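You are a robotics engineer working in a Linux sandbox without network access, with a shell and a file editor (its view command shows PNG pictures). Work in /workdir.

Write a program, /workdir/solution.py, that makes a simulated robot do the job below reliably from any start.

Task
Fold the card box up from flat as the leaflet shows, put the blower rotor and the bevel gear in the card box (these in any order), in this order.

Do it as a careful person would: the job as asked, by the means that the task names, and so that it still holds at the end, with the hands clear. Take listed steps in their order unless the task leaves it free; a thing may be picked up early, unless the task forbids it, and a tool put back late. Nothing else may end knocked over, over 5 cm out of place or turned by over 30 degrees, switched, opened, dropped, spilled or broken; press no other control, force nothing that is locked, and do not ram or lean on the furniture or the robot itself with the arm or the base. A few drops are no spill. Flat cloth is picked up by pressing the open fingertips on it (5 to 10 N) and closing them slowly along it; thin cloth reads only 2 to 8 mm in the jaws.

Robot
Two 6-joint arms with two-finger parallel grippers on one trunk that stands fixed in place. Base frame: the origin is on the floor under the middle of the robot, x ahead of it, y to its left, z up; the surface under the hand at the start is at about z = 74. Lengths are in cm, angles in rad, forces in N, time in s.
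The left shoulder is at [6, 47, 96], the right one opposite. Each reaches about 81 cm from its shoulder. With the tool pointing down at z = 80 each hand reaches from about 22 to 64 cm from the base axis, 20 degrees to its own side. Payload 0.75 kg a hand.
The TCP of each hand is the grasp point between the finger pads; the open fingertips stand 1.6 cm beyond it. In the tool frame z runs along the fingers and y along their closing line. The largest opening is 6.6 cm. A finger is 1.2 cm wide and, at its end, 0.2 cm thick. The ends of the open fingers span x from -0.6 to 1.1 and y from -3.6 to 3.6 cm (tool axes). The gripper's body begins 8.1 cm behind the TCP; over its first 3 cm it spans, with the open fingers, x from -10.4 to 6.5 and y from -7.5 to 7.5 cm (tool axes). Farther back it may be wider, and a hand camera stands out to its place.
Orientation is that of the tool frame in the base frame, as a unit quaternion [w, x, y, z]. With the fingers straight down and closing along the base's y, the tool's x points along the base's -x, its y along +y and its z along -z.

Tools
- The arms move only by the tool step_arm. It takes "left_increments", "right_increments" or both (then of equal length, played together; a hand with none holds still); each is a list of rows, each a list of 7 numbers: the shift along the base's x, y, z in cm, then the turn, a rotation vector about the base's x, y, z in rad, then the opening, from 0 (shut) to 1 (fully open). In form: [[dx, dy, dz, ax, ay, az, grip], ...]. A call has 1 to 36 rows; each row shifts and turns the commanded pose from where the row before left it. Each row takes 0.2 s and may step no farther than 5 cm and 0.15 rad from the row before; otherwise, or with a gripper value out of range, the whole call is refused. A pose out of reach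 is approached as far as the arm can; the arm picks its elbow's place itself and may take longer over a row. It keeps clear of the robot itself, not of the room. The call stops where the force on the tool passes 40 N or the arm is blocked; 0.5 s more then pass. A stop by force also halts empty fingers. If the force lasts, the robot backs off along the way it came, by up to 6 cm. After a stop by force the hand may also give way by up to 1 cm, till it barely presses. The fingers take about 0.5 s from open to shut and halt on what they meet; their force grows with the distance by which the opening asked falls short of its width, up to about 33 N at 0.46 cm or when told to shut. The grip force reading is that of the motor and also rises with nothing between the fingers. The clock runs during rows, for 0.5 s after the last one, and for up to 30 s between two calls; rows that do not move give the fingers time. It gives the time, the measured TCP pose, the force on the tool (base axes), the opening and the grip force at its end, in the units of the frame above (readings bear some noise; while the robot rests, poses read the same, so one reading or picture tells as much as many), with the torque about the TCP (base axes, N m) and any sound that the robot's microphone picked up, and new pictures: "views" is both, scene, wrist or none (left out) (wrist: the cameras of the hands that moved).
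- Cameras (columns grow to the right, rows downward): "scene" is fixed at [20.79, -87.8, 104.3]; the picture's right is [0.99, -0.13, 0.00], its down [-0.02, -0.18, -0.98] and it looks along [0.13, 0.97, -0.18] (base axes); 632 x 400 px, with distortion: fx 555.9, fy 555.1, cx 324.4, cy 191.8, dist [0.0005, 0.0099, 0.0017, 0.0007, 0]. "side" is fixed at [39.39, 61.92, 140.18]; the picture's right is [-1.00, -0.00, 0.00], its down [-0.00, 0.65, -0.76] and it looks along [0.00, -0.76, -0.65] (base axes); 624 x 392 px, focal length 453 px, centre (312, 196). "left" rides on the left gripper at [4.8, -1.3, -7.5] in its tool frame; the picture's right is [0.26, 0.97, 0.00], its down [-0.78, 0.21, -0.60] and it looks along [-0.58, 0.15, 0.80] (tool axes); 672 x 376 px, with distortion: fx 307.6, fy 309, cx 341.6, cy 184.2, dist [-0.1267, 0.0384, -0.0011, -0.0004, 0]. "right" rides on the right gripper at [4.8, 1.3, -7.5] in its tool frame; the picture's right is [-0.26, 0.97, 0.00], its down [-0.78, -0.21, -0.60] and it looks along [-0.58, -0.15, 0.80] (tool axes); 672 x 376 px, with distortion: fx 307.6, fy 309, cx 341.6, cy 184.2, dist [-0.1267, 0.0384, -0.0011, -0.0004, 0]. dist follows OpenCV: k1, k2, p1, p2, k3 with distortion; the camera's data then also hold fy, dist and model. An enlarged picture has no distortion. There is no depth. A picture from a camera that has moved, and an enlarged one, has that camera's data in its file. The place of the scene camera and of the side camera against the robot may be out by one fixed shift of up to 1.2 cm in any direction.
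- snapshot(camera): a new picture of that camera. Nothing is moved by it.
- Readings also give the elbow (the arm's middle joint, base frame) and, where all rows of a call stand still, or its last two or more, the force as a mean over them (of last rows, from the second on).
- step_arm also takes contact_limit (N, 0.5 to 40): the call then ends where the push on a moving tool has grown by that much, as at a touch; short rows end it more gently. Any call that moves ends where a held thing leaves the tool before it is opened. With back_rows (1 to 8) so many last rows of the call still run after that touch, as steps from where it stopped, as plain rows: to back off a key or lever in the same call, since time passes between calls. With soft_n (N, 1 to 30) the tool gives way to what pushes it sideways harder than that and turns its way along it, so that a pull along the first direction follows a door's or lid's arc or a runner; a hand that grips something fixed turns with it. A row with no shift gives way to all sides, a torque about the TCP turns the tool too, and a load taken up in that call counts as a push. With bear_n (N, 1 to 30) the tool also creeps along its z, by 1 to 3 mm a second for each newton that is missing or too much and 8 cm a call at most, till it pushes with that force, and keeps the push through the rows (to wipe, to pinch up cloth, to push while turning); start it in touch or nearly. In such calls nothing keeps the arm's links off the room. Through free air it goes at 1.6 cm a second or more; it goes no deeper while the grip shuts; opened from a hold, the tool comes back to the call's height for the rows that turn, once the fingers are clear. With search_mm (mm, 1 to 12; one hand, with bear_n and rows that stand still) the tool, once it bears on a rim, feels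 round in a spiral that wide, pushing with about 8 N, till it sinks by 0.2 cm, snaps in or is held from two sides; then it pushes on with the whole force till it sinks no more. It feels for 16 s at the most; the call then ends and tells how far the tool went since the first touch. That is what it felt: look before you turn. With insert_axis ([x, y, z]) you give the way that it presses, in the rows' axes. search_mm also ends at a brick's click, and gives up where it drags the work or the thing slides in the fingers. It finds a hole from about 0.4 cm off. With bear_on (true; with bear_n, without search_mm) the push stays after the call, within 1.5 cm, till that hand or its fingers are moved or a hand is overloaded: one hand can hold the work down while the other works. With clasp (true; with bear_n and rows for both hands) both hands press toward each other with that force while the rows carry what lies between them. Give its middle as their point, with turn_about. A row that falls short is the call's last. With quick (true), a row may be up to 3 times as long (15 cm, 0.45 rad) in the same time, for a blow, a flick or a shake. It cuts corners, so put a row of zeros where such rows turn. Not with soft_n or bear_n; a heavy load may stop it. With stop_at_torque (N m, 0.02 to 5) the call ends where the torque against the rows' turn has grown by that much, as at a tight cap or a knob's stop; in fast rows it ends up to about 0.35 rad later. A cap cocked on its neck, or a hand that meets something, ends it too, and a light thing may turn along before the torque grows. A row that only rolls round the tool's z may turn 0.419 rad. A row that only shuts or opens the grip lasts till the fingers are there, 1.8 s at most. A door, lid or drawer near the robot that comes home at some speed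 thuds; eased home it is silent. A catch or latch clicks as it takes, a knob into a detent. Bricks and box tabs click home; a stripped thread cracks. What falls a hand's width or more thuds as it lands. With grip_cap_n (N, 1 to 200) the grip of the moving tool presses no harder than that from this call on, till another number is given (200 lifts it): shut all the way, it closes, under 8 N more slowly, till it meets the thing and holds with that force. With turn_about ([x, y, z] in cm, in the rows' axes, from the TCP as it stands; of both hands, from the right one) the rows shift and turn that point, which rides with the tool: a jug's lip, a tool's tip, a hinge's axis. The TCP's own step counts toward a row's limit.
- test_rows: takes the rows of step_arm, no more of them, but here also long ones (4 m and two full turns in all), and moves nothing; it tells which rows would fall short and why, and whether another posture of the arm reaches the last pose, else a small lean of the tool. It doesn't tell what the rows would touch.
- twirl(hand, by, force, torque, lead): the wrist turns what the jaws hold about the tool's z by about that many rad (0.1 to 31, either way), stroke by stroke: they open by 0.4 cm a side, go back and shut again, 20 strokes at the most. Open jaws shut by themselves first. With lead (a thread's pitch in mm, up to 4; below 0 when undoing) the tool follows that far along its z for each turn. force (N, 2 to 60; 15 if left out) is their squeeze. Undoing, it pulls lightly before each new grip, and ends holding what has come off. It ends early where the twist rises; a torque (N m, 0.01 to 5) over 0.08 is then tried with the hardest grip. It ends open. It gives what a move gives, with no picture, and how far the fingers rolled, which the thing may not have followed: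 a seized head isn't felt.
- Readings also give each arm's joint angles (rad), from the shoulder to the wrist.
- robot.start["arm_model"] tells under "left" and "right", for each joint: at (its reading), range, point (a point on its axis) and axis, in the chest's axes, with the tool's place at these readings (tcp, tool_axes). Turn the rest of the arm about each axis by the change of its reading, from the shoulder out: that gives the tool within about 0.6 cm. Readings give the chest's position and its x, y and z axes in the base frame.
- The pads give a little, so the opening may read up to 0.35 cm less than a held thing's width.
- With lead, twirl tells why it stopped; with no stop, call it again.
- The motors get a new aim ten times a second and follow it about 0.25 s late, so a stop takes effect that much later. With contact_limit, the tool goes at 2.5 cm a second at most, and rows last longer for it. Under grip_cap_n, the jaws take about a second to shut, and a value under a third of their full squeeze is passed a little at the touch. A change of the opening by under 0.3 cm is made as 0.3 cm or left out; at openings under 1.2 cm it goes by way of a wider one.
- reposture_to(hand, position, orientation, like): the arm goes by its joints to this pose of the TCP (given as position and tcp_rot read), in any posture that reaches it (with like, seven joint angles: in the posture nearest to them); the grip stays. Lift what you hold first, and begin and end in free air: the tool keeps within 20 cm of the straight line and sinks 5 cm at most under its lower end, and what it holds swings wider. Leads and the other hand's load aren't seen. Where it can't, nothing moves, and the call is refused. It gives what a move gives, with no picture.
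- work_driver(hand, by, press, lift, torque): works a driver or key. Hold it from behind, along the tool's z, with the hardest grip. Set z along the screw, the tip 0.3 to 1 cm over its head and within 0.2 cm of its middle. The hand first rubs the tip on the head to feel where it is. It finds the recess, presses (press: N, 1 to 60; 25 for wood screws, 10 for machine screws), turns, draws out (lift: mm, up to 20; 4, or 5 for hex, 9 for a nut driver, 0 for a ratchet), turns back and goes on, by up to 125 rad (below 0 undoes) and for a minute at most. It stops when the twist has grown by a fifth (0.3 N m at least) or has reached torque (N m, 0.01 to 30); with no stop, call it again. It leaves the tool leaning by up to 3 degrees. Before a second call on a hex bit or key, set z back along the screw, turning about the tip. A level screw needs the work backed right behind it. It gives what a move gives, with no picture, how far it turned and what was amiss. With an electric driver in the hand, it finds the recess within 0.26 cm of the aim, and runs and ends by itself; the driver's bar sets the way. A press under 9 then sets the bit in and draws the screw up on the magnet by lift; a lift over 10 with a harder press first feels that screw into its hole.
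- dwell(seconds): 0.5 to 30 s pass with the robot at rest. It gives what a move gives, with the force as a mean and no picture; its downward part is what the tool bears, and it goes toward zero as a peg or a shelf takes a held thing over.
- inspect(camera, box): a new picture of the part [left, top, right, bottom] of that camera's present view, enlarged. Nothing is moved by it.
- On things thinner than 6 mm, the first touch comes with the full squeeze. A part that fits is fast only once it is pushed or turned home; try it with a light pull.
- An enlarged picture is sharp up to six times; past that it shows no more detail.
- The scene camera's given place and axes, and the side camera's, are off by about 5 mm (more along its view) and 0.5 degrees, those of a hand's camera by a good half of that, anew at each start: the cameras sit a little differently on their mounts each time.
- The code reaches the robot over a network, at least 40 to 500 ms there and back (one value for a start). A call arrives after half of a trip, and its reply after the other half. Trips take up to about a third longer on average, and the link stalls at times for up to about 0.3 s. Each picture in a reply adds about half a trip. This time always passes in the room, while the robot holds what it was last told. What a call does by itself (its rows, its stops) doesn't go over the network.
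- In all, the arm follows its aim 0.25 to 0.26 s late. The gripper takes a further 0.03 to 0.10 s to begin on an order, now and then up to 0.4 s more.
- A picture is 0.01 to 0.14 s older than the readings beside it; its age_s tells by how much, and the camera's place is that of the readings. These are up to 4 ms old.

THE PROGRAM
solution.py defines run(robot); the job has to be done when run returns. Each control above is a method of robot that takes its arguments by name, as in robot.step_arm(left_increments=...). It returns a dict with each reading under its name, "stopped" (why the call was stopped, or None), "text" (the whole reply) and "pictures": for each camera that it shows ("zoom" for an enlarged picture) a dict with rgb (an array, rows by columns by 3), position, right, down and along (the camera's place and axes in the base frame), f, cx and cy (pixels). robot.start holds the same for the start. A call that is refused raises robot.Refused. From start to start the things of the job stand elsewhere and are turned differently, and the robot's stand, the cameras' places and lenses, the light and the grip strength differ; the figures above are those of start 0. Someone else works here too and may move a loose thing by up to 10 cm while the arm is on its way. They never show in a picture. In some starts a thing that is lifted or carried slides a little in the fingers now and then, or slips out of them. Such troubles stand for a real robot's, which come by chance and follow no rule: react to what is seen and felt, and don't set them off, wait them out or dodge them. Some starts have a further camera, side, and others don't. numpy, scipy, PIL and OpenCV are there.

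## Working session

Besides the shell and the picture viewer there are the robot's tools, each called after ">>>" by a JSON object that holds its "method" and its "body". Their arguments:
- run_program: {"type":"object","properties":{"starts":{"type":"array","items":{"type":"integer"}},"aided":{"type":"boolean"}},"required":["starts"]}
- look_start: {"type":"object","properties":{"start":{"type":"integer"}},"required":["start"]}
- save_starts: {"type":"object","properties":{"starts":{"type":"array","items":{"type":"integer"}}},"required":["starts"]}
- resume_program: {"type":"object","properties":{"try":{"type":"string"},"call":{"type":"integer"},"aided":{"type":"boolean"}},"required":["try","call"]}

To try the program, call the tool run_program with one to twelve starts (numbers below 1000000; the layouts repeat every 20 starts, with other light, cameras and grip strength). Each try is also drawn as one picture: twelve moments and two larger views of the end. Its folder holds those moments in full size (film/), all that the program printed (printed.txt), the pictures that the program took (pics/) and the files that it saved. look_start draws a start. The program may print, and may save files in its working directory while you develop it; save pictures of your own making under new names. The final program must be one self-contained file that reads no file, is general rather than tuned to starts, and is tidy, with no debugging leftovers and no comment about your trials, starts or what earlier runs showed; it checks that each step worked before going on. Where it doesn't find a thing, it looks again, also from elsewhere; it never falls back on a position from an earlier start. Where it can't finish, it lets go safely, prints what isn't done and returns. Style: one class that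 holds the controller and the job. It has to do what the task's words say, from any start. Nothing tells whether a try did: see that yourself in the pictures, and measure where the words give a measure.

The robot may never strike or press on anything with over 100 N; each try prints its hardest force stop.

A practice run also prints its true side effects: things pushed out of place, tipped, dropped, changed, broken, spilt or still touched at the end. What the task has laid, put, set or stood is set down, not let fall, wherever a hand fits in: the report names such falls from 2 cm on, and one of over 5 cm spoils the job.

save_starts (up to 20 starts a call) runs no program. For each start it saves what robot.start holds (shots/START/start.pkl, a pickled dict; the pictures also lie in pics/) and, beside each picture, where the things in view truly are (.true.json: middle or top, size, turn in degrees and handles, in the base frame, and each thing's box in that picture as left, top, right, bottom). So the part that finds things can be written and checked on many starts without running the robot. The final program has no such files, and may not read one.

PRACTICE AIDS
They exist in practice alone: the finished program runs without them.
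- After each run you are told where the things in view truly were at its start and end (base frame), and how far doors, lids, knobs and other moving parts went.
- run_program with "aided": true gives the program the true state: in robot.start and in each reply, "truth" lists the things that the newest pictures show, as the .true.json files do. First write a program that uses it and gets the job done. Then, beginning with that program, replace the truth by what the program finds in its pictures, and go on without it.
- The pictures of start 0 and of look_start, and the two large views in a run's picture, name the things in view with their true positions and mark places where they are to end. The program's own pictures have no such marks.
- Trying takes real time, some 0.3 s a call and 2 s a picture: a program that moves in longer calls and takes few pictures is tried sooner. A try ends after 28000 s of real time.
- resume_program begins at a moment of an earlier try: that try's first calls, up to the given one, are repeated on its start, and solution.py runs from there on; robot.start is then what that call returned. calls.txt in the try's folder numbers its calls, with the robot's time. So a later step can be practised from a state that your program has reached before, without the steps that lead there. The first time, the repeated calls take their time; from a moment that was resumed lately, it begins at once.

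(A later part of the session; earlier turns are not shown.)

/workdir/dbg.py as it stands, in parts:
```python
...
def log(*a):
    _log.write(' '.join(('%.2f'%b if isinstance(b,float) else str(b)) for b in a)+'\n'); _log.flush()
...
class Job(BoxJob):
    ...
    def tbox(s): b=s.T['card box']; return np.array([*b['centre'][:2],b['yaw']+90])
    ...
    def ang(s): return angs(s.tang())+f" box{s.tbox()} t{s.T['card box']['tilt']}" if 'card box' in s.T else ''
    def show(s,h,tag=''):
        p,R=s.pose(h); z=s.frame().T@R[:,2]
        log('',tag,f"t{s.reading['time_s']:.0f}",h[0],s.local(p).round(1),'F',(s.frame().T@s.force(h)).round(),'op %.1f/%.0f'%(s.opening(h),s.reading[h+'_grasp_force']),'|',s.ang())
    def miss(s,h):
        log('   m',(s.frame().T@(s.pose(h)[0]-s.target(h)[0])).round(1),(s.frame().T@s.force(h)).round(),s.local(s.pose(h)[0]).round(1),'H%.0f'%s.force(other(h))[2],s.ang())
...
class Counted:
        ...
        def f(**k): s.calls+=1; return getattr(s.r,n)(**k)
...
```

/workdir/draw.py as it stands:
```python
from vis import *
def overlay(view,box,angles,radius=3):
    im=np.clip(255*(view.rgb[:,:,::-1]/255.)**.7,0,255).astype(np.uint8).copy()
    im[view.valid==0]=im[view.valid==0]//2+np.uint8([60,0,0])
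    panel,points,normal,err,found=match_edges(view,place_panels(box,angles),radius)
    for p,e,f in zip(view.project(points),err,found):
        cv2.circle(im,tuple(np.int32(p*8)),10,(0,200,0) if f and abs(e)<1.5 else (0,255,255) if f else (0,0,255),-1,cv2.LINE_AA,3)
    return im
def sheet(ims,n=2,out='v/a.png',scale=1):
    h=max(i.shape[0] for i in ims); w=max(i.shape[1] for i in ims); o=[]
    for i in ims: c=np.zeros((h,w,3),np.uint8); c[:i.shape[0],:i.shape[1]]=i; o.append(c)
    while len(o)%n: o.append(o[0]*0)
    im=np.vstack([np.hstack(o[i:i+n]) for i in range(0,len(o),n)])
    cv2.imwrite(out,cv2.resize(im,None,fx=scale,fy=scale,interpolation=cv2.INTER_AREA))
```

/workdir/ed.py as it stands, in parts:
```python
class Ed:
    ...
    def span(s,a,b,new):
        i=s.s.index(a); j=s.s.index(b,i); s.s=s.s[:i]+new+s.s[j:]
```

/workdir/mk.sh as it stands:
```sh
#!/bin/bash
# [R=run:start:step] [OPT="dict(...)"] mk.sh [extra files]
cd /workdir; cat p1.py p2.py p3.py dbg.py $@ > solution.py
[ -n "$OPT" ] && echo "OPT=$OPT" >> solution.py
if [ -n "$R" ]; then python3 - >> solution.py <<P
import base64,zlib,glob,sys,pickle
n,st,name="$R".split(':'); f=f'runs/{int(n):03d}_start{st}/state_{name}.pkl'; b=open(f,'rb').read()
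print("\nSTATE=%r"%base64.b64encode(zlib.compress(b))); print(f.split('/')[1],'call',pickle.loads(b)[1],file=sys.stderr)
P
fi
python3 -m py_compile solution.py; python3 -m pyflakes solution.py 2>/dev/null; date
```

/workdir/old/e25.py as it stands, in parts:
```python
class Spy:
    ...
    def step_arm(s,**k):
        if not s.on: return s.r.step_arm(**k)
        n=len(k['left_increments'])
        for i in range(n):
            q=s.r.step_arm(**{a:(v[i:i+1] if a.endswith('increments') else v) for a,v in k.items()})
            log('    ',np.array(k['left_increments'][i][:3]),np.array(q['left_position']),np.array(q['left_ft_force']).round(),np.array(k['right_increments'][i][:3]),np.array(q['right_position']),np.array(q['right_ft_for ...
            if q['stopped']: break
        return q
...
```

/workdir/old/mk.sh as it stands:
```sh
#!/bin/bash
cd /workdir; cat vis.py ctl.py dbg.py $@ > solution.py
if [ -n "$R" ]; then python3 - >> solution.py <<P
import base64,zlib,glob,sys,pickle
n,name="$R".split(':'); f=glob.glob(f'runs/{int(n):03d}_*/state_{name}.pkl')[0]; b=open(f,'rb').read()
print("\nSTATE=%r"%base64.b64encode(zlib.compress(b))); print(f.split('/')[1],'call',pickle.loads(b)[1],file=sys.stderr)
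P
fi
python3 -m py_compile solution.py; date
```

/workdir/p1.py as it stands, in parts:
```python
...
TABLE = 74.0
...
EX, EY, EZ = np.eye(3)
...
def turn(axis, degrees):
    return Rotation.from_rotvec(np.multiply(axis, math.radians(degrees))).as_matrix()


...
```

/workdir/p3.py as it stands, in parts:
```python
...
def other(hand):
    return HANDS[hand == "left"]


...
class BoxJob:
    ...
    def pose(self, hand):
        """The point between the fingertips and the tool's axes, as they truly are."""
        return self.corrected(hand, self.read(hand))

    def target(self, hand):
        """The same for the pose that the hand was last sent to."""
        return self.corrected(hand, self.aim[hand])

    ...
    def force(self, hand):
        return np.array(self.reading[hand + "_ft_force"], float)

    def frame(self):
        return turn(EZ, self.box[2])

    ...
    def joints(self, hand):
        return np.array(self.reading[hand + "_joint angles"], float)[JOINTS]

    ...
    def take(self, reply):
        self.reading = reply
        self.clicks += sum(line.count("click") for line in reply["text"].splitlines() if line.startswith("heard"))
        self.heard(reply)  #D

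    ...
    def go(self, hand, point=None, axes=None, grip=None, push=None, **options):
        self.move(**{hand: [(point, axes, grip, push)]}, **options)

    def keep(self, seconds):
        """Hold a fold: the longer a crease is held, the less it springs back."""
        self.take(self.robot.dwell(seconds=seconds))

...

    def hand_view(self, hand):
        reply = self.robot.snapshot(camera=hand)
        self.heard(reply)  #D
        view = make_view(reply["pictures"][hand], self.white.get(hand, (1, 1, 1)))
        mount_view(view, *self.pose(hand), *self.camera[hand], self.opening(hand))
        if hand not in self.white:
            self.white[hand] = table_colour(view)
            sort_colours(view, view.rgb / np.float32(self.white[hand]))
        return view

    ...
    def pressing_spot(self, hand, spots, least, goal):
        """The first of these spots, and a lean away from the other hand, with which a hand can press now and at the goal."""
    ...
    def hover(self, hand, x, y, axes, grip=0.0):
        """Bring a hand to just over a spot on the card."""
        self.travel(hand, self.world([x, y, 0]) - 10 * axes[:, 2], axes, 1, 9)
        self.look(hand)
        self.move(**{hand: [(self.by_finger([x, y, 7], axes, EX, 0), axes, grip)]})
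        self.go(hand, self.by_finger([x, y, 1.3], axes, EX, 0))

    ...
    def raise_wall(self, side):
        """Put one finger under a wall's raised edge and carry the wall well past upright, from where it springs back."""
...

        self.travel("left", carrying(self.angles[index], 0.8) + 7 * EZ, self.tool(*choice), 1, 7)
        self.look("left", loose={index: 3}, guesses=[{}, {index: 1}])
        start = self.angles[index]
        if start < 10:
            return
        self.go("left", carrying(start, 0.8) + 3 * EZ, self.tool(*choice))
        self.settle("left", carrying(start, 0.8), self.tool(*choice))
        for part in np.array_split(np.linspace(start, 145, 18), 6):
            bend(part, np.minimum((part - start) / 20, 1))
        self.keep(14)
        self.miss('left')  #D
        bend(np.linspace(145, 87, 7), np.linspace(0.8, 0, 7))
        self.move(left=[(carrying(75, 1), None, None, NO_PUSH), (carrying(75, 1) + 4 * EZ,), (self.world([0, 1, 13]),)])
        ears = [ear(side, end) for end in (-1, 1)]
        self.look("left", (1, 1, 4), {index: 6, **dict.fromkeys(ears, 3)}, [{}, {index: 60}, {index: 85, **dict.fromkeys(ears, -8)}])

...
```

```bash
cd /workdir && cat p1.py && cat p2.py && cat sum.sh last.sh ed.py
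```

```text
"""Fold a card box up from its flat blank, then put the blower rotor and the bevel gear in it.

The hands' cameras are matched against a model of the blank, which gives the box's pose, the angle of every
crease and the hands' own errors. The next step is always chosen from what was last seen.
Lengths are in cm, forces in N and angles in degrees.
"""
import collections
import contextlib
import copy
import itertools
import math
from types import SimpleNamespace

import cv2
import numpy as np
from scipy.ndimage import map_coordinates
from scipy.spatial.transform import Rotation

TABLE = 74.0
HALF_CARD = 0.15
TIP = np.array([0.37, 0.0, 1.6])
OPEN = 6.6
HANDS = ("left", "right")
EX, EY, EZ = np.eye(3)


def sin(degrees):
    return math.sin(math.radians(degrees))


def cos(degrees):
    return math.cos(math.radians(degrees))


def turn(axis, degrees):
    return Rotation.from_rotvec(np.multiply(axis, math.radians(degrees))).as_matrix()


def rotvec(matrix):
    return Rotation.from_matrix(matrix).as_rotvec()


def from_rotvec(vector):
    return Rotation.from_rotvec(vector).as_matrix()


def from_quaternion(q):
    return Rotation.from_quat([q[1], q[2], q[3], q[0]]).as_matrix()


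def unit(v):
    v = np.asarray(v, float)
    return v / np.maximum(np.linalg.norm(v, axis=-1, keepdims=True), 1e-9)


# ---- The blank. Its frame: x across, y along, z up from the table. ----

def wall(side):
    return 1 + (side > 0)


def ear(side, end):
    return 3 + 2 * (side > 0) + (end > 0)


def outer(end):
    return 7 + 3 * (end > 0)


def build_panels():
    """Each panel: parent, hinge point, hinge axis, convex outline, which edges are cut."""
    panels = [None] * 13

    def add(index, parent, pivot, axis, outline, cut, sx=1, sy=1):
        points = np.array([(x * sx, y * sy, HALF_CARD) for x, y in outline])
        panels[index] = (parent, np.array([*pivot, HALF_CARD]), np.array(axis, float), points, cut)

    add(0, -1, (0, 0), EZ, [(-6.65, -10.8), (6.65, -10.8), (6.65, 10.8), (-6.65, 10.8)], ())
    for s in (-1, 1):
        add(wall(s), 0, (6.65 * s, 0), -s * EY, [(6.65, -10.5), (12.9, -10.5), (12.9, 10.5), (6.65, 10.5)], (1,), s)
        for e in (-1, 1):
            outline = [(6.95, 10.5), (12.72, 10.5), (12.45, 14.2), (11.15, 16.63), (7.3, 16.63), (6.95, 16.3)]
            add(ear(s, e), wall(s), (0, 10.5 * e), e * EX, outline, (1, 2, 3, 4, 5), s, e)
        strips = ((10.8, 17.1, 6.73, 6.73), (17.1, 17.8, 6.33, 6.3), (17.8, 23.77, 6.3, 6.02))
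        for k, (near, far, w0, w1) in enumerate(strips):
            add(outer(s) + k, outer(s) + k - 1 if k else 0, (0, near * s), s * EX,
                [(-w0, near), (w0, near), (w1, far), (-w1, far)], (1, 2, 3) if k == 2 else (1, 3), 1, s)
    return panels


PANELS = build_panels()
SLOTS = [np.array([3.47 * s, 10.155 * e]) for s in (-1, 1) for e in (-1, 1)]
SLOT_HALF = np.array([1.39, 0.225])


def build_outline():
    """Bounding planes of every panel, and points spread along all their edges."""
    planes, rim = [], []
    for index, (_, _, _, points, cut) in enumerate(PANELS):
        rows = [(*EZ, 2 * HALF_CARD, 1), (*-EZ, 0, 1)]
        for k, (a, b) in enumerate(zip(points, np.roll(points, -1, 0))):
            along = unit(b - a)
            out = np.cross(along, EZ)
            out *= np.sign(out @ (a - points.mean(0)))
            rows.append((*out, out @ a + (0 if k in cut else 0.1), 2 if k in cut else 1))
            count = int(np.linalg.norm(b - a) / 0.55)
            for t in (np.arange(count) + 0.5) / max(count, 1):
                p = a + (b - a) * t
                if not (abs(p[1]) > 23.7 and 1.9 < abs(p[0]) < 5):
                    rim += [(index, *(p + face * HALF_CARD * EZ), *along) for face in (-1, 1)]
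        planes.append(np.array(rows))
    for slot in SLOTS:
        for s in (-1, 1):
            rim += [(0, slot[0] + x, slot[1] + s * SLOT_HALF[1], 2 * HALF_CARD, *EX) for x in (-0.9, -0.3, 0.3, 0.9)]
            rim.append((0, slot[0] + s * SLOT_HALF[0], slot[1], 2 * HALF_CARD, *EY))
    rim = np.array(rim)
    return planes, rim[:, 0].astype(int), rim[:, 1:4], rim[:, 4:]


PLANES, RIM_PANEL, RIM_POINT, RIM_ALONG = build_outline()
CARRIES = np.eye(13, dtype=bool)
for _child in range(1, 13):
    CARRIES[:, _child] |= CARRIES[:, PANELS[_child][0]]


def place_panels(box, angles):
    """Rotation and shift of each panel for a box pose (x, y, heading) and hinge angles, in degrees."""
    rotations, shifts = [turn(EZ, box[2])], [np.array([box[0], box[1], TABLE])]
    for (parent, pivot, axis, _, _), angle in zip(PANELS[1:], angles[1:]):
        r = turn(axis, angle)
        shifts.append(shifts[parent] + rotations[parent] @ (pivot - r @ pivot))
        rotations.append(rotations[parent] @ r)
    return np.array(rotations), np.array(shifts)


def cast(placed, eye, rays):
    """What each ray meets first (0 nothing, 1 a card face, 2 a cut edge), how far along it, and on which panel."""
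    label, depth, panel = np.zeros(len(rays), int), np.full(len(rays), np.inf), np.full(len(rays), -1)
    for index, (r, t, planes) in enumerate(zip(*placed, PLANES)):
        start, way = (eye - t) @ r, rays @ r
        slope = way @ planes[:, :3].T
        reach = (planes[:, 3] - planes[:, :3] @ start) / np.where(abs(slope) < 1e-9, 1e-9, slope)
        entries = np.where(slope < 0, reach, -np.inf)
        enter, leave = entries.max(1), np.where(slope >= 0, reach, np.inf).min(1)
        hit = (enter < leave) & (enter > 0) & (enter < depth)
        if index == 0:
            spot = (start + way * np.where(hit, enter, 0)[:, None])[:, :2]
            hit &= ~(abs(abs(spot) - SLOTS[-1]) < SLOT_HALF).all(1)
        label[hit], depth[hit], panel[hit] = planes[entries.argmax(1), 4][hit], enter[hit], index
    return label, depth, panel


# ---- Pictures ----

RADII = (40, 30, 20, 14, 10, 6, 4, 3)
PARTS = {"blower rotor": ((2.2, 0), (2.2, 2.6)), "bevel gear": ((2.05, 0), (2.05, 0.8), (0.8, 2.4))}  # radius, height
PART_FOOT = 0.35


def make_view(picture, white=(1, 1, 1)):
    """An undistorted picture in neutral colours, with its camera."""
    K = np.array([[picture["f"], 0, picture["cx"]], [0, picture.get("fy", picture["f"]), picture["cy"]], [0, 0, 1.0]])
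    rgb = np.ascontiguousarray(picture["rgb"], np.uint8)
    if picture.get("dist") is not None:
        rgb = cv2.undistort(rgb, K, np.array(picture["dist"], float))
    u, _, vt = np.linalg.svd(np.c_[picture["right"], picture["down"], picture["along"]])
    view = SimpleNamespace(K=K, eye=np.array(picture["position"], float), axes=u @ vt, valid=np.zeros(rgb.shape[:2], np.uint8))
    view.valid[2:-2, 2:-2] = 1
    sort_colours(view, cv2.GaussianBlur(rgb.astype(np.float32), (0, 0), 0.7) / np.float32(white))
    return view


def sort_colours(view, rgb):
    red, green, blue = rgb.transpose(2, 0, 1)
    view.rgb, view.light = rgb, rgb.mean(2)
    view.warm, view.tint = np.maximum(red - blue, 0), (red - blue) / (red + blue + 12)
    orange = (red - green > 0.6 * (red - blue)) & (red - green > 0.18 * red + 4)
    view.parts = dict(zip(PARTS, (orange, (blue - red > 0.25 * blue + 4) & (blue - green > 0.15 * blue + 2))))
    view.teal = (green - red > 0.2 * green + 4) & (blue < 1.15 * green)
    view.card = (view.tint > 0.115) & (red > 42) & (green > 0.62 * red) & (green < 0.97 * red) & ~orange
    view.bare = (abs(view.tint) < 0.085) & (view.light > 50)


def table_colour(view):
    """The colour cast of the grey table in front of the robot."""
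    v, u = np.nonzero(view.valid)
    rgb, ground = view.rgb[v, u], on_level(view, np.c_[u, v], 0)
    grey = (rgb.min(1) > 0.77 * rgb.max(1)) & (rgb.min(1) > 45) & (abs(ground[:, :2] - [34, 0]) < [18, 50]).all(1)
    colour = np.median(rgb[grey], 0) if grey.sum() > 500 else np.ones(3)
    return colour / colour.mean()


def project(view, points):
    q = (points - view.eye) @ view.axes @ view.K.T
    return q[..., :2] / np.maximum(q[..., 2:], 1e-3)


def rays(view, pixels):
    return np.concatenate([pixels, np.ones_like(pixels[..., :1])], -1) @ (view.axes @ np.linalg.inv(view.K)).T


def on_level(view, pixels, height):
    """Where the rays through these pixels are at this height over the table."""
    way = rays(view, pixels)
    return view.eye + way * ((TABLE + height - view.eye[2]) / np.minimum(way[..., 2:], -1e-3))


def usable(view, pixels):
    u, v = np.round(np.clip(pixels, -1, 1e4)).astype(int).T
    height, width = view.valid.shape
    return view.valid[np.clip(v, 0, height - 1), np.clip(u, 0, width - 1)].T > 0


def sample(image, points):
    return map_coordinates(image, [points[..., 1], points[..., 0]], order=1, mode="nearest")


def shift_view(view, offset, rotation):
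    """Move a camera, and turn it about its hand's fingertips."""
    r = from_rotvec(rotation)
    view.eye, view.axes = view.pivot + offset + r @ (view.eye - view.pivot), r @ view.axes
    view.pivot = view.pivot + offset


def mount_view(view, tips, rotation, eye, axes, opening):
    """Put the camera on a hand at this pose, and blank out that hand's fingers."""
    view.eye, view.axes = eye, axes
    for s in (-1, 1):
        corners = [(x, s * (opening / 2 + y), z) for x, y, z in
                   ((-0.2, 0, 1.65), (0.95, 0, 1.65), (0.95, 0.2, 1.65), (-2.2, 0.2, -4.5), (2.25, 0.2, -4.5),
                    (2.25, 2.75, -4.5), (1.6, 1.5, -1.4), (0, 4.5, -4.5), (-2.4, 0.2, -7), (1.5, 0.2, -7), (1, 5, -7))]
        hull = cv2.convexHull(np.int32(np.clip(project(view, np.array(corners)), -5000, 5000)))
        cv2.fillConvexPoly(view.valid, hull, 0)
        cv2.polylines(view.valid, [hull], True, 0, 5)
    view.pivot, view.eye, view.axes = tips, tips + rotation @ (eye - TIP), rotation @ axes


def finger_edges(opening):
    edges = []
    for s in (-1, 1):
        y = s * opening / 2
        edges += [((-0.12, y, 1.6), (0.86, y, 1.6)), ((-0.12, y, 1.6), (-1.27, y + 0.28 * s, -1.9)),
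                  ((0.86, y + 0.08 * s, 1.6), (1.49, y + 1.31 * s, -1.4))]
    return np.array(edges)


def find_mount(view, eye, axes, opening):
    """The hand camera's true place in the tool frame, from where the fingertips show."""
    light = cv2.GaussianBlur(np.minimum(view.rgb.max(2), 110), (0, 0), 0.7)
    grid = np.array(list(itertools.product(range(-6, 7), repeat=3)))
    for step in (0.12, 0.025):
        eyes = eye + grid * step
        q = (finger_edges(opening) - eyes[:, None, None]) @ axes @ view.K.T
        q = q[..., :2] / q[..., 2:]
        a, b = q[:, :, 0], q[:, :, 1]
        normal = unit((b - a)[..., ::-1] * [1, -1])
        middle = q.reshape(len(eyes), 2, 6, 2).mean(2).repeat(3, 1)
        normal = 1.2 * (normal * np.sign((((a + b) / 2 - middle) * normal).sum(-1, keepdims=True)))[:, :, None]
        points = a[:, :, None] + (b - a)[:, :, None] * np.linspace(0.1, 0.9, 8)[:, None]
        eye = eyes[(sample(light, points + normal) - sample(light, points - normal)).mean((1, 2)).argmax()]
    return eye


def match_edges(view, placed, radius):
    """Pair the model's visible card borders with borders in the picture, up to `radius` pixels away."""
    r, t = placed[0][RIM_PANEL], placed[1][RIM_PANEL]
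    points = np.einsum("nij,nj->ni", r, RIM_POINT) + t
    pixels = project(view, points)
    along = unit(project(view, points + 0.05 * np.einsum("nij,nj->ni", r, RIM_ALONG)) - pixels)
    keep = np.flatnonzero(usable(view, pixels) & ((points - view.eye) @ view.axes[:, 2] > 3))
    points, pixels, along = points[keep], pixels[keep], along[keep]
    normal = along[:, ::-1] * [1, -1]
    seen = cast(placed, view.eye, points - view.eye)[1] > 1 - 0.25 / np.linalg.norm(points - view.eye, axis=1)
    sides = np.array([cast(placed, view.eye, rays(view, pixels + d * normal))[0] == 1 for d in (-2, -0.4, 0.4, 1.1, 2, -1.1)])
    ahead, behind = sides[[2, 3, 4]], sides[[1, 5, 0]]
    forward, backward = behind.all(0) & ~ahead[:2].any(0), ahead.all(0) & ~behind[:2].any(0)
    normal[backward] *= -1
    chosen = seen & (forward | backward)
    if radius > 6:
        chosen &= cast(placed, view.eye, rays(view, pixels + 0.5 * min(radius, 20) * normal))[0] == 0
    keep, points, pixels, along, normal = keep[chosen], points[chosen], pixels[chosen], along[chosen], normal[chosen]
    steps = np.arange(-radius - 3, radius + 3.1, 0.5)
    line = pixels[:, None] + normal[:, None] * steps[:, None]
    warm, tint = (sum(sample(image, line + k * along[:, None]) for k in (-2, 0, 2)) / 3 for image in (view.warm, view.tint))
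    inside, beyond = (warm[:, 2:-10] + warm[:, 4:-8]) / 2, (warm[:, 8:-4] + warm[:, 9:-3]) / 2
    clear = usable(view, line)
    strength = (inside - beyond) / (inside + beyond + 15) * (tint[:, 2:-10] > 0.11) * clear[:, :-12] * clear[:, 12:]
    steps = steps[6:-6]
    slope = (warm[:, 5:-7] - warm[:, 7:-5]) / (inside + beyond + 15)
    score = np.where(strength > 0.12, np.minimum(strength, 0.3) + slope, 0) * np.exp(-0.5 * (steps / radius) ** 2)
    best = score.argmax(1)
    found = score[np.arange(len(best)), best] > 0
    return RIM_PANEL[keep][found], points[found], normal[found], steps[best][found]


def fit_box(views, box, angles, box_sd, angle_sd, hand_sd):
    """Refine the box's pose, its creases' angles and the pose error of the hand that took these views."""
    views, box, angles = [copy.copy(view) for view in views], np.array(box, float), np.array(angles, float)
    sd = np.concatenate([box_sd, angle_sd[1:], hand_sd]).astype(float)
    moved = np.zeros(len(sd))
    for radius in RADII:
        placed = place_panels(box, angles)
        jacobians, errors = [], []
        for view in views:
            panel, points, normal, error = match_edges(view, placed, radius)
            pixels = project(view, points)
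            pull = np.stack([((project(view, points + 0.01 * e) - pixels) * normal).sum(1) / 0.01 for e in np.eye(3)], 1)
            jacobian = np.zeros((len(points), len(sd)))
            jacobian[:, :2] = pull[:, :2]
            for j, (_, pivot, axis, _, _) in enumerate(PANELS):
                lever = points - (placed[0][j] @ pivot + placed[1][j])
                jacobian[:, 2 + j] = np.cross(lever, pull) @ (placed[0][j] @ axis) * CARRIES[j, panel] * math.radians(1)
            jacobian[:, 15:] = -np.c_[pull, np.cross(points - view.pivot, pull) * math.radians(1)]
            jacobians.append(jacobian * sd)
            errors.append(error)
        jacobian, error = np.vstack(jacobians), np.concatenate(errors)
        step = np.zeros(len(sd))
        for scale in (radius, radius / 2, radius / 3.5, radius / 3.5):
            weight = 1 / (1 + ((error - jacobian @ step) / scale) ** 2) ** 2 / (3 + radius / 2)
            normal_matrix = jacobian.T @ (jacobian * weight[:, None]) + np.eye(len(sd))
            step = np.linalg.solve(normal_matrix, jacobian.T @ (weight * error) - moved)
        moved += step
        change = step * sd
        box += change[:3]
        angles[1:] += change[3:15]
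        for view in views:
            shift_view(view, change[15:18], np.radians(change[18:]))
    wrong, uneven = mismatch(views, box, angles)
    edges = int((abs(error - jacobian @ step) < 1.5).sum())
    return SimpleNamespace(box=box, angles=angles, views=views, wrong=wrong, edges=edges, cost=wrong + uneven - edges / 2000)


def mismatch(views, box, angles):
    """How far the model is from explaining the pictures: the share of its area that is off, and that of uneven shading."""
    wrong, uneven, total = 20.0, 0.0, 20.0
    for view in views:
        height, width = view.valid.shape
        v, u = np.mgrid[2:height:4, 2:width:4].reshape(2, -1)
        ground = on_level(view, np.c_[u, v], 0)
        near = (abs((ground[:, :2] - box[:2]) @ turn(EZ, box[2])[:2, :2]) < [16, 28]).all(1)
        label, _, panel = cast(place_panels(box, angles), view.eye, rays(view, np.c_[u, v]))
        card, bare = (mask[v, u] & (view.valid[v, u] > 0) for mask in (view.card, view.bare))
        wrong += (card & near & (label == 0)).sum() + (bare & (label == 1)).sum()
        total += (card & (near | (label > 0))).sum()
        for index in range(13):
            on = card & (panel == index)
            if on.sum() > 5:
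                shade = np.log(view.light[v[on], u[on]])
                uneven += np.minimum(((shade - np.median(shade)) / 0.4) ** 2, 1).sum()
    return wrong / total, uneven / total


def search_box(views, angles):
    """A few box poses, anywhere on the table, that put the most of the model's rim on card-coloured pixels."""
    rotations, shifts = place_panels((0, 0, 0), angles)
    points = np.einsum("nij,nj->ni", rotations[RIM_PANEL], RIM_POINT) + shifts[RIM_PANEL]
    middles = np.array([r @ panel[3].mean(0) + t for r, t, panel in zip(rotations, shifts, PANELS)])
    points = (points + 0.8 * unit(middles[RIM_PANEL] - points))[::7]
    grid = np.array([(x, y, 0) for x in range(14, 56) for y in range(-18, 42)])
    worths = [(view.card - 1.5 * view.bare) * view.valid for view in views]
    found = []
    for heading in range(-72, 73, 4):
        score = np.zeros(len(grid))
        for view, worth in zip(views, worths):
            pixels = project(view, grid[:, None] + points @ turn(EZ, heading).T)
            u, v = np.clip(pixels, 0, np.array(worth.shape[::-1]) - 1).astype(int).T
            score += worth[v, u].sum(0)
        found.append((score.max(), *grid[score.argmax(), :2], heading))
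    poses = []
    for _, *pose in sorted(found, reverse=True):
        if all(abs(pose[2] - better[2]) > 14 for better in poses):
            poses.append(pose)
    return poses[:3]


def middle_of(hull):
    moments = cv2.moments(hull)
    return np.array([moments["m10"], moments["m01"]]) / moments["m00"]


def find_part(view, name):
    """How well the best patch of a part's colour matches its outline (0 to 1), and where the part then stands."""
    rings = np.array([(r * cos(a), r * sin(a), TABLE + PART_FOOT + z) for r, z in PARTS[name] for a in range(0, 360, 15)])
    mask = cv2.morphologyEx(view.parts[name] * view.valid, cv2.MORPH_CLOSE, np.ones((5, 5), np.uint8))
    best = 0.0, None
    for contour in cv2.findContours(mask, cv2.RETR_EXTERNAL, cv2.CHAIN_APPROX_SIMPLE)[0]:
        hull = cv2.convexHull(np.float32(contour))
        if cv2.contourArea(hull) < 120:
            continue
        seen = on_level(view, middle_of(hull), 1.5) * [1, 1, 0]
        if not (10 < seen[0] < 62 and abs(seen[1]) < 62):
            continue
        place = seen
        for _ in range(3):
            model = cv2.convexHull(np.float32(project(view, rings + place)))
            place = place + seen - on_level(view, middle_of(model), 1.5) * [1, 1, 0]
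        shared = cv2.intersectConvexConvex(hull, model)[0]
        left, top, width, height = cv2.boundingRect(contour)
        cloth = view.teal[max(top - 4, 0):top + height + 4, max(left - 4, 0):left + width + 4].mean()
        score = shared / (cv2.contourArea(hull) + cv2.contourArea(model) - shared) - cloth
        if score > best[0]:
            best = score, place + TABLE * EZ
    return best


#!/bin/bash
# sum.sh run [pattern]: short account of each start of a run
cd /workdir; date
for d in runs/$(printf %03d $1)_start*; do echo "== $d"; grep -E "${2:-^STEP|FAILED|^END|Error|^stop|  #|Traceback}" $d/log.txt | cut -c1-${W:-170}; done
#!/bin/bash
# last.sh [cols] [scale] [picture numbers...]
cd /workdir; date; d=${D:-$(ls -d runs/* | tail -1)}; echo $d; cat $d/log.txt | cut -c1-220 | tail -${N:-90}
python3 - $d $@ <<'P'
import sys,glob,cv2,numpy as np
from draw import sheet
d=sys.argv[1]; n=int(sys.argv[2]) if len(sys.argv)>2 else 2; sc=float(sys.argv[3]) if len(sys.argv)>3 else 1
fs=sorted(glob.glob(d+'/fit*.jpg'))
if len(sys.argv)>4: fs=[f for f in fs if int(f[-7:-4]) in map(int,sys.argv[4:])]
ims=[cv2.putText(cv2.imread(f),f[-7:-4],(3,20),0,.7,(255,255,0),2) for f in fs[-12:]]
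sheet(ims or [np.zeros((9,9,3),np.uint8)],n,scale=sc)
P
class Ed:
    def __init__(s,f): s.f=f; s.s=open(f).read()
    def __enter__(s): return s
    def __exit__(s,e,*a):
        if not e: open(s.f,'w').write(s.s)
    def rep(s,a,b,n=1):
        assert s.s.count(a)==n,(s.s.count(a),a); s.s=s.s.replace(a,b)
    def span(s,a,b,new):
        i=s.s.index(a); j=s.s.index(b,i); s.s=s.s[:i]+new+s.s[j:]
```

```bash
cd /workdir && cat runs/072_start0/log.txt | cut -c1-170 | head -150
```

```text
STEP 1 survey  call 0 t0 |  box[35.4  0.5 36. ] t0
 look1 l 15+56/221 179+49/47 185+49/53 box [-0.5 -0.4 -1.1] dz -0.42 w [ 2.6 -1.1  1.5] 
 look2 r 68+35/165 box [-0.7 -0.4 -1.1] dz -0.83 w [-3.8 -4.2 -2.2] 
 part blower rotor [0.93, 0.59, 0.26, 0.09] [array([ 31.98, -24.37,  74.  ])] [32.0, -25.2, 75.7]
 part bevel gear [0.83, 0.86, 0.0, 0.0] [array([ 39.73, -26.29,  74.  ]), array([ 38.77, -27.  ,  74.  ])] [39.9, -26.9, 75.6]
STEP 2 slide_blank  call 6 t6 |  box[35.4  0.5 36. ] t0
 hover left (5, 14) 13
 hover right (0, -14) 13
 look3 l 23+65/81 box [-0.  -0.  -0.4] dz -0.17 w [2.1 0.1 1.3] 
 look4 r 46+149/75 box [ 0.9  0.4 -2.6] dz -0.69 w [-3.5 -2.8 -1.9] 
 slid [32. 17. -6.] t31 l [ 5.5 14.6  0.4] F [-1. -0. 13.] op 0.0/25 |  box[31.4 15.7 -3. ] t0
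 slid [32. 17. -6.] t31 r [ -1.1 -14.    0.3] F [ 3. -4. 16.] op 0.0/26 |  box[31.4 15.7 -3. ] t0
STEP 3 survey  call 17 t31 |  box[31.4 15.7 -3. ] t0
 look5 l 17+64/339 17+64/337 17+64/336 box [-0.7 -0.6 -1.3] dz -0.31 w [2.3 0.1 1.7] 
 look6 r 50+15/73 box [-0.7 -0.4 -1.4] dz -0.89 w [-4.4 -3.1 -1.8] 
 part blower rotor [0.96, 0.67, 0.0, 0.1] [array([ 31.71, -24.38,  74.  ]), array([ 30.61, -24.6 ,  74.  ])] [32.0, -25.2, 75.7]
 part bevel gear [0.84, 0.0, 0.44, 0.0] [array([ 39.39, -26.31,  74.  ])] [39.9, -26.9, 75.6]
STEP 4 open_wall 1 call 25 t42 |  box[31.4 15.8 -4. ] t0
 hover right (0.5, -13.5) 28
 look7 r 24+180/84 box [ 1.8 -0.7 -3.9] dz -0.83 w [-3.9 -2.  -1.2] 
 slid [34.54 16.72 -7.85] t61 r [  0.8 -12.9   0.6] F [-1.  1. 12.] op 6.6/0 |  box[33.2 17.9 -4. ] t0
 clamp [  0.   0. -22.] t65 r [  0.8 -13.2   0.6] F [ 1.  7. 19.] op 6.6/0 |  box[33.1 17.7 -4. ] t0
 hold t65 r [  0.8 -13.2   0.6] F [ 1.  7. 19.] op 6.6/0 |  box[33.1 17.7 -4. ] t0
 axes left (103, 7, 8)
 look8 l 20+129/131 28+132/94 box [ 0.3 -0.1 -1.3] dz -0.21 w [2.2 0.1 1.6] 
 down -0.03 t72 l [10.1 -9.9  0.5] F [-5.  4. 12.] op 6.5/0 |  box[33.1 17.7 -4. ] t0
   m [0.2 0.2 0. ] [ 9. -3.  5.] [ 9.9 -9.8  0.5] H19  box[33.1 17.7 -4. ] t0
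   m [-0.1  0.4  0. ] [5. 2. 5.] [ 9.6 -9.7  0.6] H19  box[32.8 17.6 -3. ] t0
   m [-0.3  0.5  0.1] [19. -5.  2.] [ 9.4 -9.5  0.6] H23  box[32.6 17.6 -2. ] t0
   m [-0.4  0.8  0.1] [20. -3.  0.] [ 9.3 -9.3  0.6] H26  box[32.3 17.7 -1. ] t0
   m [-0.4  0.9  0.1] [18. -1. -1.] [ 9.3 -9.2  0.6] H27  box[32.2 17.7 -1. ] t0
   m [-0.5  0.9 -0.1] [19. -1. -3.] [ 9.2 -9.1  0.6] H26  box[32.1 17.7 -1. ] t0
   m [-0.5  1.1 -0.2] [20. -3. -4.] [ 9.2 -8.9  0.8] H27 B2 box[32.  17.8  0. ] t0
   m [-0.5  1.2 -0.2] [20. -1. -4.] [ 9.1 -8.9  1.3] H29 B5 box[31.9 17.8  0. ] t0
   m [-0.6  1.3 -0.3] [20. -2. -5.] [ 9.  -8.8  1.7] H26 B10 box[31.8 17.9  0. ] t0
   m [-0.5  1.5 -0.6] [20.  1. -4.] [ 8.8 -8.5  2.1] H26 B13 box[31.6 17.9  1. ] t0
   m [-0.5  1.7 -0.8] [20. -0. -4.] [ 8.6 -8.4  2.5] H27 B17 box[31.4 18.   2. ] t0
   m [-0.4  1.8 -0.9] [18. -0. -4.] [ 8.4 -8.3  3. ] H26 B21 box[31.2 18.   2. ] t0
   m [-0.4  1.8 -0.7] [18. -1. -3.] [ 8.  -8.2  3.6] H26 B28 box[31.2 18.   3. ] t0
   m [-0.2  1.8 -0.7] [16. -1. -1.] [ 7.7 -8.3  4.2] H24 B34 box[31.2 18.   3. ] t0
   m [-0.1  1.7 -0.6] [16. -0. -1.] [ 7.4 -8.4  4.7] H24 B39 box[31.2 18.   3. ] t0
   m [-0.2  1.4 -0.7] [ 8. -2. -2.] [ 6.8 -8.6  5. ] H25 B27 box[31.2 18.   3. ] t0
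 look9 l 23+129/118 22+130/117 23+130/117 box [ 0.3  0.1 -1.6] dz -0.17 w [2.4 0.  1.2] B14
STEP 5 raise_wall 1 call 60 t86 | B15 box[31.2 18.   3. ] t0
 hover right (-1.2, -9.2) 28
 look10 r 17+198/94 box [ 1.2 -0.5 -3.2] dz -0.93 w [-2.8 -2.1 -1. ] B14
 clamp [  0.   0. -16.] t98 r [-1.6 -9.3  0.5] F [-1. -2. 19.] op 0.0/26 | B15 box[31.1 18.   3. ] t0
 hold t98 r [-1.6 -9.3  0.5] F [-1. -2. 19.] op 0.0/26 | B15 box[31.1 18.   3. ] t0
 axes left (90, 14.0, 12)
 look11 l 11+92/122 15+89/95 box [ 0.4 -0.2 -1.4] dz -0.09 w [2.2 0.3 1.1] B16
   m [-0.4  0.4  0. ] [ 7. -1. -5.] [ 6.8 -1.9  3. ] H19 B31 box[30.6 17.8  4. ] t0
   m [-0.9  0.4 -0.3] [11. -3. -5.] [ 5.1 -2.   4.5] H17 B45 rf1 Ro2 box[30.4 17.6  5. ] t1
   m [-1.5  0.2 -0.5] [ 8. -3. -5.] [ 2.2 -1.9  5.3] H18 B54 rf2 Ro2 box[29.1 17.   7. ] t2
   m [-1.1  0.6 -0.4] [10. -3. -2.] [ 1.6 -1.9  5.5] H17 B60 rf1 Ro1 box[29. 17.  7.] t0
   m [-0.8  0.6 -0.3] [10. -4. -1.] [ 0.2 -1.9  5. ] H18 B69 rf1 Ro1 box[28.8 17.   8. ] t0
   m [-0.3  0.9 -0.5] [7. 1. 3.] [-0.6 -1.7  3.5] H17 B67 rf1 box[28.2 16.8 11. ] t0
   m [-0.6  0.9 -0.7] [4. 1. 1.] [-0.9 -1.6  3.2] H17 B67 rf1 box[28.  16.8 11. ] t0
   m [ 0.   0.2 -0.1] [-6.  4.  1.] [ 4.  -2.3  5.9] H17 B37 rf1 Ro1 box[27.9 16.7 12. ] t0
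 look12 l 130+146/18 126+150/15 185+150/17 box [  3.1   0.5 -10.2] dz -0.16 w [ 2.4 -0.8  1.2] B84 rb-8 lb-8
FAILED RuntimeError('the box does not look as it should') ['raise_wall:971', 'look:706', 'match:696'] B37 rf1 Ro1 box[27.9 16.7 12. ] t0
 pic 13
STEP 6 survey  call 82 t129 | B37 rf1 Ro1 box[27.9 16.7 12. ] t0
 look14 l 17+102/285 15+102/279 19+102/277 box [-0.7 -0.5 -1.2] dz -0.31 w [2.3 0.2 1.6] B29
 look15 r 72+15/46 box [-0.8 -0.3 -1.2] dz -1.10 w [-4.  -2.9 -1.1] B29
 part blower rotor [0.97, 0.18, 0.62, 0.09] [array([ 31.58, -24.13,  74.  ]), array([ 30.59, -24.44,  74.  ])] [32.0, -25.2, 75.7]
 part bevel gear [0.85, 0.6, 0.0, 0.0] [array([ 39.22, -25.98,  74.  ])] [39.9, -26.9, 75.6]
STEP 7 raise_wall 1 call 90 t140 | B36 rf1 box[25.6 17.9  6. ] t0
 unreachable right ((-1.2, -9.2), array([ -1.2, -10.1])) [24.75 17.58  4.79]
FAILED RuntimeError('the card lies out of reach') ['raise_wall:936', 'hold:837', 'pressing_spot:783'] B36 rf1 box[25.6 17.9  6. ] t0
 pic 16
STEP 8 survey  call 92 t150 | B36 rf1 box[25.6 17.9  6. ] t0
 look17 l 15+103/269 15+103/269 16+102/262 box [-0.5 -0.5 -1.2] dz -0.40 w [ 2.4 -0.1  1.8] B34
 look18 r 51+14/54 box [-0.6 -0.5 -1.2] dz -1.29 w [-4.4 -3.3 -1.3] B34
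 part blower rotor [0.97, 0.73, 0.1, 0.11] [array([ 31.84, -24.28,  74.  ]), array([ 30.77, -24.75,  74.  ])] [32.0, -25.2, 75.7]
 part bevel gear [0.85, 0.0, 0.55, 0.0] [array([ 39.47, -26.16,  74.  ])] [39.9, -26.9, 75.6]
STEP 9 raise_wall 1 call 98 t156 | B36 rf1 box[25.6 17.9  6. ] t0
 unreachable right ((-1.2, -9.2), array([ -1.2, -10.1])) [24.99 17.38  4.83]
FAILED RuntimeError('the card lies out of reach') ['raise_wall:936', 'hold:837', 'pressing_spot:783'] B36 rf1 box[25.6 17.9  6. ] t0
 pic 19
stop
```

```bash
cd /workdir && cat > e1.py <<'E'


def run_(x):
    x.hover('right', *x.pressing_spot('right', [(-1.2,-9.2)], 28, x.box))
    x.show('right','hover')
    x.go('right', x.target('right')[0]-0.9*EZ, rebase=False)
    x.show('right','touch')
    for n in (5,10,15,20,25):
        try:
            r=x.robot.step_arm(right_increments=[[0,0,0,0,0,0,0]]*10, bear_n=n, bear_on=True, insert_axis=[0,0,-1])
        except x.robot.Refused as e:
            log('refused',e); break
        x.take(r); x.show('right','bear %d'%n); log(r['text'][:900] if n==5 else '', x.joints('right')*57.3)
        x.keep(1.5); x.show('right','kept')
E
R=72:0:5 ./mk.sh e1.py
```

```text
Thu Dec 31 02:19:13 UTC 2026072_start0 call 60
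```

>>> {"method": "resume_program", "body": {"try": "072_start0", "call": 60, "aided": true}}

```text
start 0: the program ran to its end; ended at 116 s after 15 calls; force stops 0; side effects: om box is still touched; picture: runs/073_start0/film.png
truly, at the start (base frame, cm): card box middle [35.4, 0.5, 74.1], turned -54.0 degrees; blower rotor middle [32.0, -25.2, 75.7], turned -102.0 degrees; card box inside top [35.7, 0.7, 74.3], turned -54.0 degrees; bevel gear middle [39.9, -26.9, 75.6], turned -102.0 degrees; order tray middle [35.9, -26.0, 74.6], turned -102.0 degrees; folded teal t-shirt middle [57.2, -40.0, 79.2], turned -90.0 degrees; folded teal t-shirt middle [58.3, -40.1, 77.1], turned -89.0 degrees; folded teal t-shirt middle [57.4, -39.8, 75.0], turned -91.0 degrees; card box right front ear middle [35.5, -16.1, 74.1], turned to 0.0 degrees (shut 90.0, open 0.0); card box right inner wall middle [47.7, -16.4, 74.1], turned to 0.0 degrees (shut 90.0, open 0.0); card box left outer wall middle [27.1, 11.8, 74.1], turned to 0.0 degrees (shut 90.0, open 0.0); card box right wall top middle [45.7, -13.6, 74.1], turned to 0.0 degrees (shut 90.0, open 0.0); card box left front ear middle [19.6, 5.7, 74.1], turned to 0.0 degrees (shut 90.0, open 0.0); card box front wall middle [27.5, -5.3, 74.1], turned to 0.0 degrees (shut 90.0, open 0.0); card box left wall top middle [25.0, 14.6, 74.1], turned to 0.0 degrees (shut 90.0, open 0.0); card box right outer wall middle [43.7, -10.8, 74.1], turned to 0.0 degrees (shut 90.0, open 0.0)
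truly, at the end (base frame, cm): card box middle [31.9, 19.9, 74.1], turned -87.0 degrees; blower rotor middle [32.0, -25.2, 75.7], turned -102.0 degrees; card box inside top [32.3, 19.9, 74.3], turned -87.0 degrees; bevel gear middle [39.9, -26.9, 75.6], turned -102.0 degrees; card box right outer wall middle [32.6, 5.9, 74.2], turned to 0.0 degrees (shut 90.0, open 0.0); card box right wall top middle [32.7, 2.4, 74.2], turned to 0.3 degrees (shut 90.0, open 0.0); card box right back ear middle [42.1, 6.9, 74.9], turned to 0.0 degrees (shut 90.0, open 0.0); card box right front ear middle [22.9, 5.9, 74.2], turned to 0.0 degrees (shut 90.0, open 0.0); card box right inner wall middle [32.9, -1.0, 74.2], turned to 0.0 degrees (shut 90.0, open 0.0); card box front wall middle [22.1, 19.4, 74.2], turned to 0.0 degrees (shut 90.0, open 0.0); card box back wall middle [41.6, 20.4, 75.0], turned to 15.1 degrees (shut 90.0, open 0.0); card box left outer wall middle [31.2, 33.8, 74.2], turned to 0.0 degrees (shut 90.0, open 0.0); card box left front ear middle [21.5, 32.8, 74.2], turned to 0.0 degrees (shut 90.0, open 0.0); card box left back ear middle [40.7, 33.8, 74.9], turned to -0.0 degrees (shut 90.0, open 0.0); box leaflet middle [71.3, 1.0, 87.3], turned -108.0 degrees; card box left wall top middle [31.0, 37.3, 74.2], turned to 0.3 degrees (shut 90.0, open 0.0)
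truly, parts that move: card box right front ear turns from 90 (shut) to 0 (open) degrees: 0 at the start, 0 to 0 on the way, 0 at the end; card box right inner wall turns from 90 (shut) to 0 (open) degrees: 0 at the start, 0 to 0 on the way, 0 at the end; card box left outer wall turns from 90 (shut) to 0 (open) degrees: 0 at the start, 0 to 0 on the way, 0 at the end; card box right wall top turns from 90 (shut) to 0 (open) degrees: 0 at the start, 0 to 0.3 on the way, 0.3 at the end; card box left front ear turns from 90 (shut) to 0 (open) degrees: 0 at the start, 0 to 0 on the way, 0 at the end; card box front wall turns from 90 (shut) to 0 (open) degrees: 0 at the start, 0 to 0 on the way, 0 at the end; card box left wall top turns from 90 (shut) to 0 (open) degrees: 0 at the start, 0 to 0.3 on the way, 0.3 at the end; card box right outer wall turns from 90 (shut) to 0 (open) degrees: 0 at the start, 0 to 0 on the way, 0 at the end
```

```bash
cd /workdir && N=60 ./last.sh
```

```text
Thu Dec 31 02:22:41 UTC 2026
runs/073_start0
 hover right (-1.2, -9.2) 28
 look10 r 21+209/94 box [ 1.1 -0.5 -3.1] dz -0.90 w [-2.8 -2.2 -1. ] B14
 hover t91 r [-1.1 -9.   1.7] F [1. 1. 2.] op 0.0/26 | B15 box[31.2 18.1  3. ] t0
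 touch t92 r [-1.1 -9.   0.7] F [-2. -5.  4.] op 0.0/26 | B15 box[31.2 18.1  3. ] t0
 bear 5 t95 r [-1.  -8.8  0.6] F [-4. -7.  7.] op 0.0/26 | B15 box[31.2 18.3  3. ] t0
time_s: 94.8
left_position: [43.95, 7.15, 83.51]
left_tcp_rot: [0.102, 0.743, -0.661, 0.006]
left_ft_force: [0.4, -0.4, -0.5]
left_mean force: [-0.55, 0.42, -0.92]
left_ft_torque: [0.03, 0.03, -0.02]
left_opening: 6.59
left_grasp_force: 0.1
left_joint angles: [0.737, 0.82, 0.0, 1.058, 0.216, 1.257, 2.356]
left_elbow: [25.29, 29.52, 112.08]
right_position: [31.32, 7.6, 76.64]
right_tcp_rot: [-0.205, 0.679, 0.681, 0.181]
right_ft_force: [-4.0, -7.0, 7.2]
right_mean force: [-3.99, -7.18, 6.91]
right_still pressing with: 5
right_ft_torque: [-0.09, 0.04, -0.02]
right_opening: 0.0
right_grasp_force: 25.6
right_joint angles: [1.038, 0.864, 0.0, 1.323, 0.59, 0.56, 2.164]
right_elbow: [19.5, -24.01, 111.0]
right joints allow a turn about the tool's z of: [0.873, -5.236]
chest position: [-0.0, -0.02, 96.0]
chest axes: [[1.0, 0.0, 0.0001], [0.0, 1.0, 0.0001], [-0.0001, -0.0001, 1.0]] [ 59.48  49.51  75.81  33.81  32.09 124.  ]
 kept t97 r [-1.  -8.8  0.6] F [-4. -6.  7.] op 0.0/26 | B15 box[31.3 18.3  3. ] t0
 bear 10 t100 r [-0.9 -8.5  0.6] F [-5. -8. 12.] op 0.0/26 | B15 box[31.3 18.6  3. ] t0
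 [ 59.48  49.79  75.52  34.72  31.52 123.02]
 kept t102 r [-0.9 -8.5  0.6] F [-5. -7. 12.] op 0.0/26 | B15 box[31.3 18.6  3. ] t0
 bear 15 t104 r [-0.7 -8.2  0.6] F [-5. -9. 17.] op 0.0/27 | B15 box[31.5 18.9  3. ] t0
 [ 59.48  50.19  75.01  35.41  30.88 122.39]
 kept t106 r [-0.7 -8.2  0.6] F [-4. -9. 16.] op 0.0/26 | B15 box[31.5 19.   3. ] t0
 bear 20 t109 r [-0.6 -7.8  0.6] F [ -6. -10.  22.] op 0.0/26 | B15 box[31.6 19.3  3. ] t0
 [ 59.48  50.71  74.43  36.33  30.31 121.3 ]
 kept t111 r [-0.6 -7.8  0.6] F [ -4. -10.  20.] op 0.0/26 | B15 box[31.6 19.3  3. ] t0
 bear 25 t114 r [-0.3 -7.3  0.6] F [ -7. -14.  27.] op 0.0/26 | B15 box[31.9 19.8  3. ] t0
 [ 59.48  51.28  73.69  37.59  29.51 120.1 ]
 kept t116 r [-0.3 -7.3  0.6] F [ -7. -13.  27.] op 0.0/26 | B15 box[31.9 19.9  3. ] t0
```

```bash
cd /workdir && python3 - <<'E'
from ed import Ed
with Ed('dbg.py') as e:
    e.span("    def miss(s,h):","    def hand_view","""    def tl(s,h):
        b=s.tbox() if 'card box' in s.T else s.box
        return (turn(EZ,b[2]).T@(s.pose(h)[0]-[b[0],b[1],TABLE])).round(1)
    def miss(s,h):
        o=other(h); f=lambda v,n=1:'['+' '.join('%.*f'%(n,x) for x in v)+']'
        log('   m'+f(s.frame().T@(s.pose(h)[0]-s.target(h)[0])),f(s.frame().T@s.force(h),0),f(s.tl(h)),'H'+f(s.frame().T@(s.pose(o)[0]-s.target(o)[0])),f(s.frame().T@s.force(o),0),f(s.tl(o)),s.ang())
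""")
E
cat > e1.py <<'E'


def run_(x):
    x.raise_wall(1)
E
sed -i 's/for part in np.array_split(np.linspace(start, 145, 18), 6):/for part in np.array_split(np.linspace(start, 145, 18), 9):/' p3.py
R=72:0:5 ./mk.sh e1.py
```

```text
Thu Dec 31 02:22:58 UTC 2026072_start0 call 60
```

>>> {"method": "resume_program", "body": {"try": "072_start0", "call": 60, "aided": true}}

```text
start 0: the program ran to its end; ended at 132 s after 25 calls; force stops 0; side effects: om box is still touched; picture: runs/074_start0/film.png
truly, at the start (base frame, cm): card box middle [35.4, 0.5, 74.1], turned -54.0 degrees; blower rotor middle [32.0, -25.2, 75.7], turned -102.0 degrees; card box inside top [35.7, 0.7, 74.3], turned -54.0 degrees; bevel gear middle [39.9, -26.9, 75.6], turned -102.0 degrees; order tray middle [35.9, -26.0, 74.6], turned -102.0 degrees; folded teal t-shirt middle [57.2, -40.0, 79.2], turned -90.0 degrees; folded teal t-shirt middle [58.3, -40.1, 77.1], turned -89.0 degrees; folded teal t-shirt middle [57.4, -39.8, 75.0], turned -91.0 degrees; card box right front ear middle [35.5, -16.1, 74.1], turned to 0.0 degrees (shut 90.0, open 0.0); card box right inner wall middle [47.7, -16.4, 74.1], turned to 0.0 degrees (shut 90.0, open 0.0); card box left outer wall middle [27.1, 11.8, 74.1], turned to 0.0 degrees (shut 90.0, open 0.0); card box right wall top middle [45.7, -13.6, 74.1], turned to 0.0 degrees (shut 90.0, open 0.0); card box left front ear middle [19.6, 5.7, 74.1], turned to 0.0 degrees (shut 90.0, open 0.0); card box front wall middle [27.5, -5.3, 74.1], turned to 0.0 degrees (shut 90.0, open 0.0); card box left wall top middle [25.0, 14.6, 74.1], turned to 0.0 degrees (shut 90.0, open 0.0); card box right outer wall middle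 [43.7, -10.8, 74.1], turned to 0.0 degrees (shut 90.0, open 0.0)
truly, at the end (base frame, cm): card box middle [30.6, 18.6, 74.1], turned -83.0 degrees; blower rotor middle [32.0, -25.2, 75.7], turned -102.0 degrees; card box inside top [31.0, 18.7, 74.3], turned -83.0 degrees; bevel gear middle [39.9, -26.9, 75.6], turned -102.0 degrees; card box right outer wall middle [32.4, 4.7, 74.1], turned to 0.0 degrees (shut 90.0, open 0.0); card box right wall top middle [32.8, 1.3, 74.2], turned to 0.3 degrees (shut 90.0, open 0.0); card box right front ear middle [22.7, 4.0, 74.2], turned to 0.0 degrees (shut 90.0, open 0.0); card box right back ear middle [39.5, 6.2, 77.1], turned to -6.8 degrees (shut 90.0, open 0.0); card box right inner wall middle [33.2, -2.1, 74.2], turned to -0.0 degrees (shut 90.0, open 0.0); card box back wall middle [37.5, 19.5, 77.3], turned to 85.2 degrees (shut 90.0, open 0.0); card box front wall middle [20.9, 17.4, 74.2], turned to 0.0 degrees (shut 90.0, open 0.0); card box left back ear middle [36.1, 32.9, 77.1], turned to -6.8 degrees (shut 90.0, open 0.0); card box left outer wall middle [28.9, 32.5, 74.1], turned to -0.0 degrees (shut 90.0, open 0.0); card box left wall top middle [28.4, 36.0, 74.2], turned to 0.3 degrees (shut 90.0, open 0.0); card box left front ear middle [19.3, 30.8, 74.2], turned to 0.0 degrees (shut 90.0, open 0.0); card box left inner wall middle [28.0, 39.4, 74.2], turned to -0.0 degrees (shut 90.0, open 0.0)
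truly, parts that move: card box right front ear turns from 90 (shut) to 0 (open) degrees: 0 at the start, 0 to 0 on the way, 0 at the end; card box right inner wall turns from 90 (shut) to 0 (open) degrees: 0 at the start, 0 to 0 on the way, -0 at the end; card box left outer wall turns from 90 (shut) to 0 (open) degrees: 0 at the start, 0 to 0 on the way, -0 at the end; card box right wall top turns from 90 (shut) to 0 (open) degrees: 0 at the start, 0 to 0.3 on the way, 0.3 at the end; card box left front ear turns from 90 (shut) to 0 (open) degrees: 0 at the start, 0 to 0 on the way, 0 at the end; card box front wall turns from 90 (shut) to 0 (open) degrees: 0 at the start, 0 to 0 on the way, 0 at the end; card box left wall top turns from 90 (shut) to 0 (open) degrees: 0 at the start, 0 to 0.3 on the way, 0.3 at the end; card box right outer wall turns from 90 (shut) to 0 (open) degrees: 0 at the start, 0 to 0 on the way, 0 at the end
```

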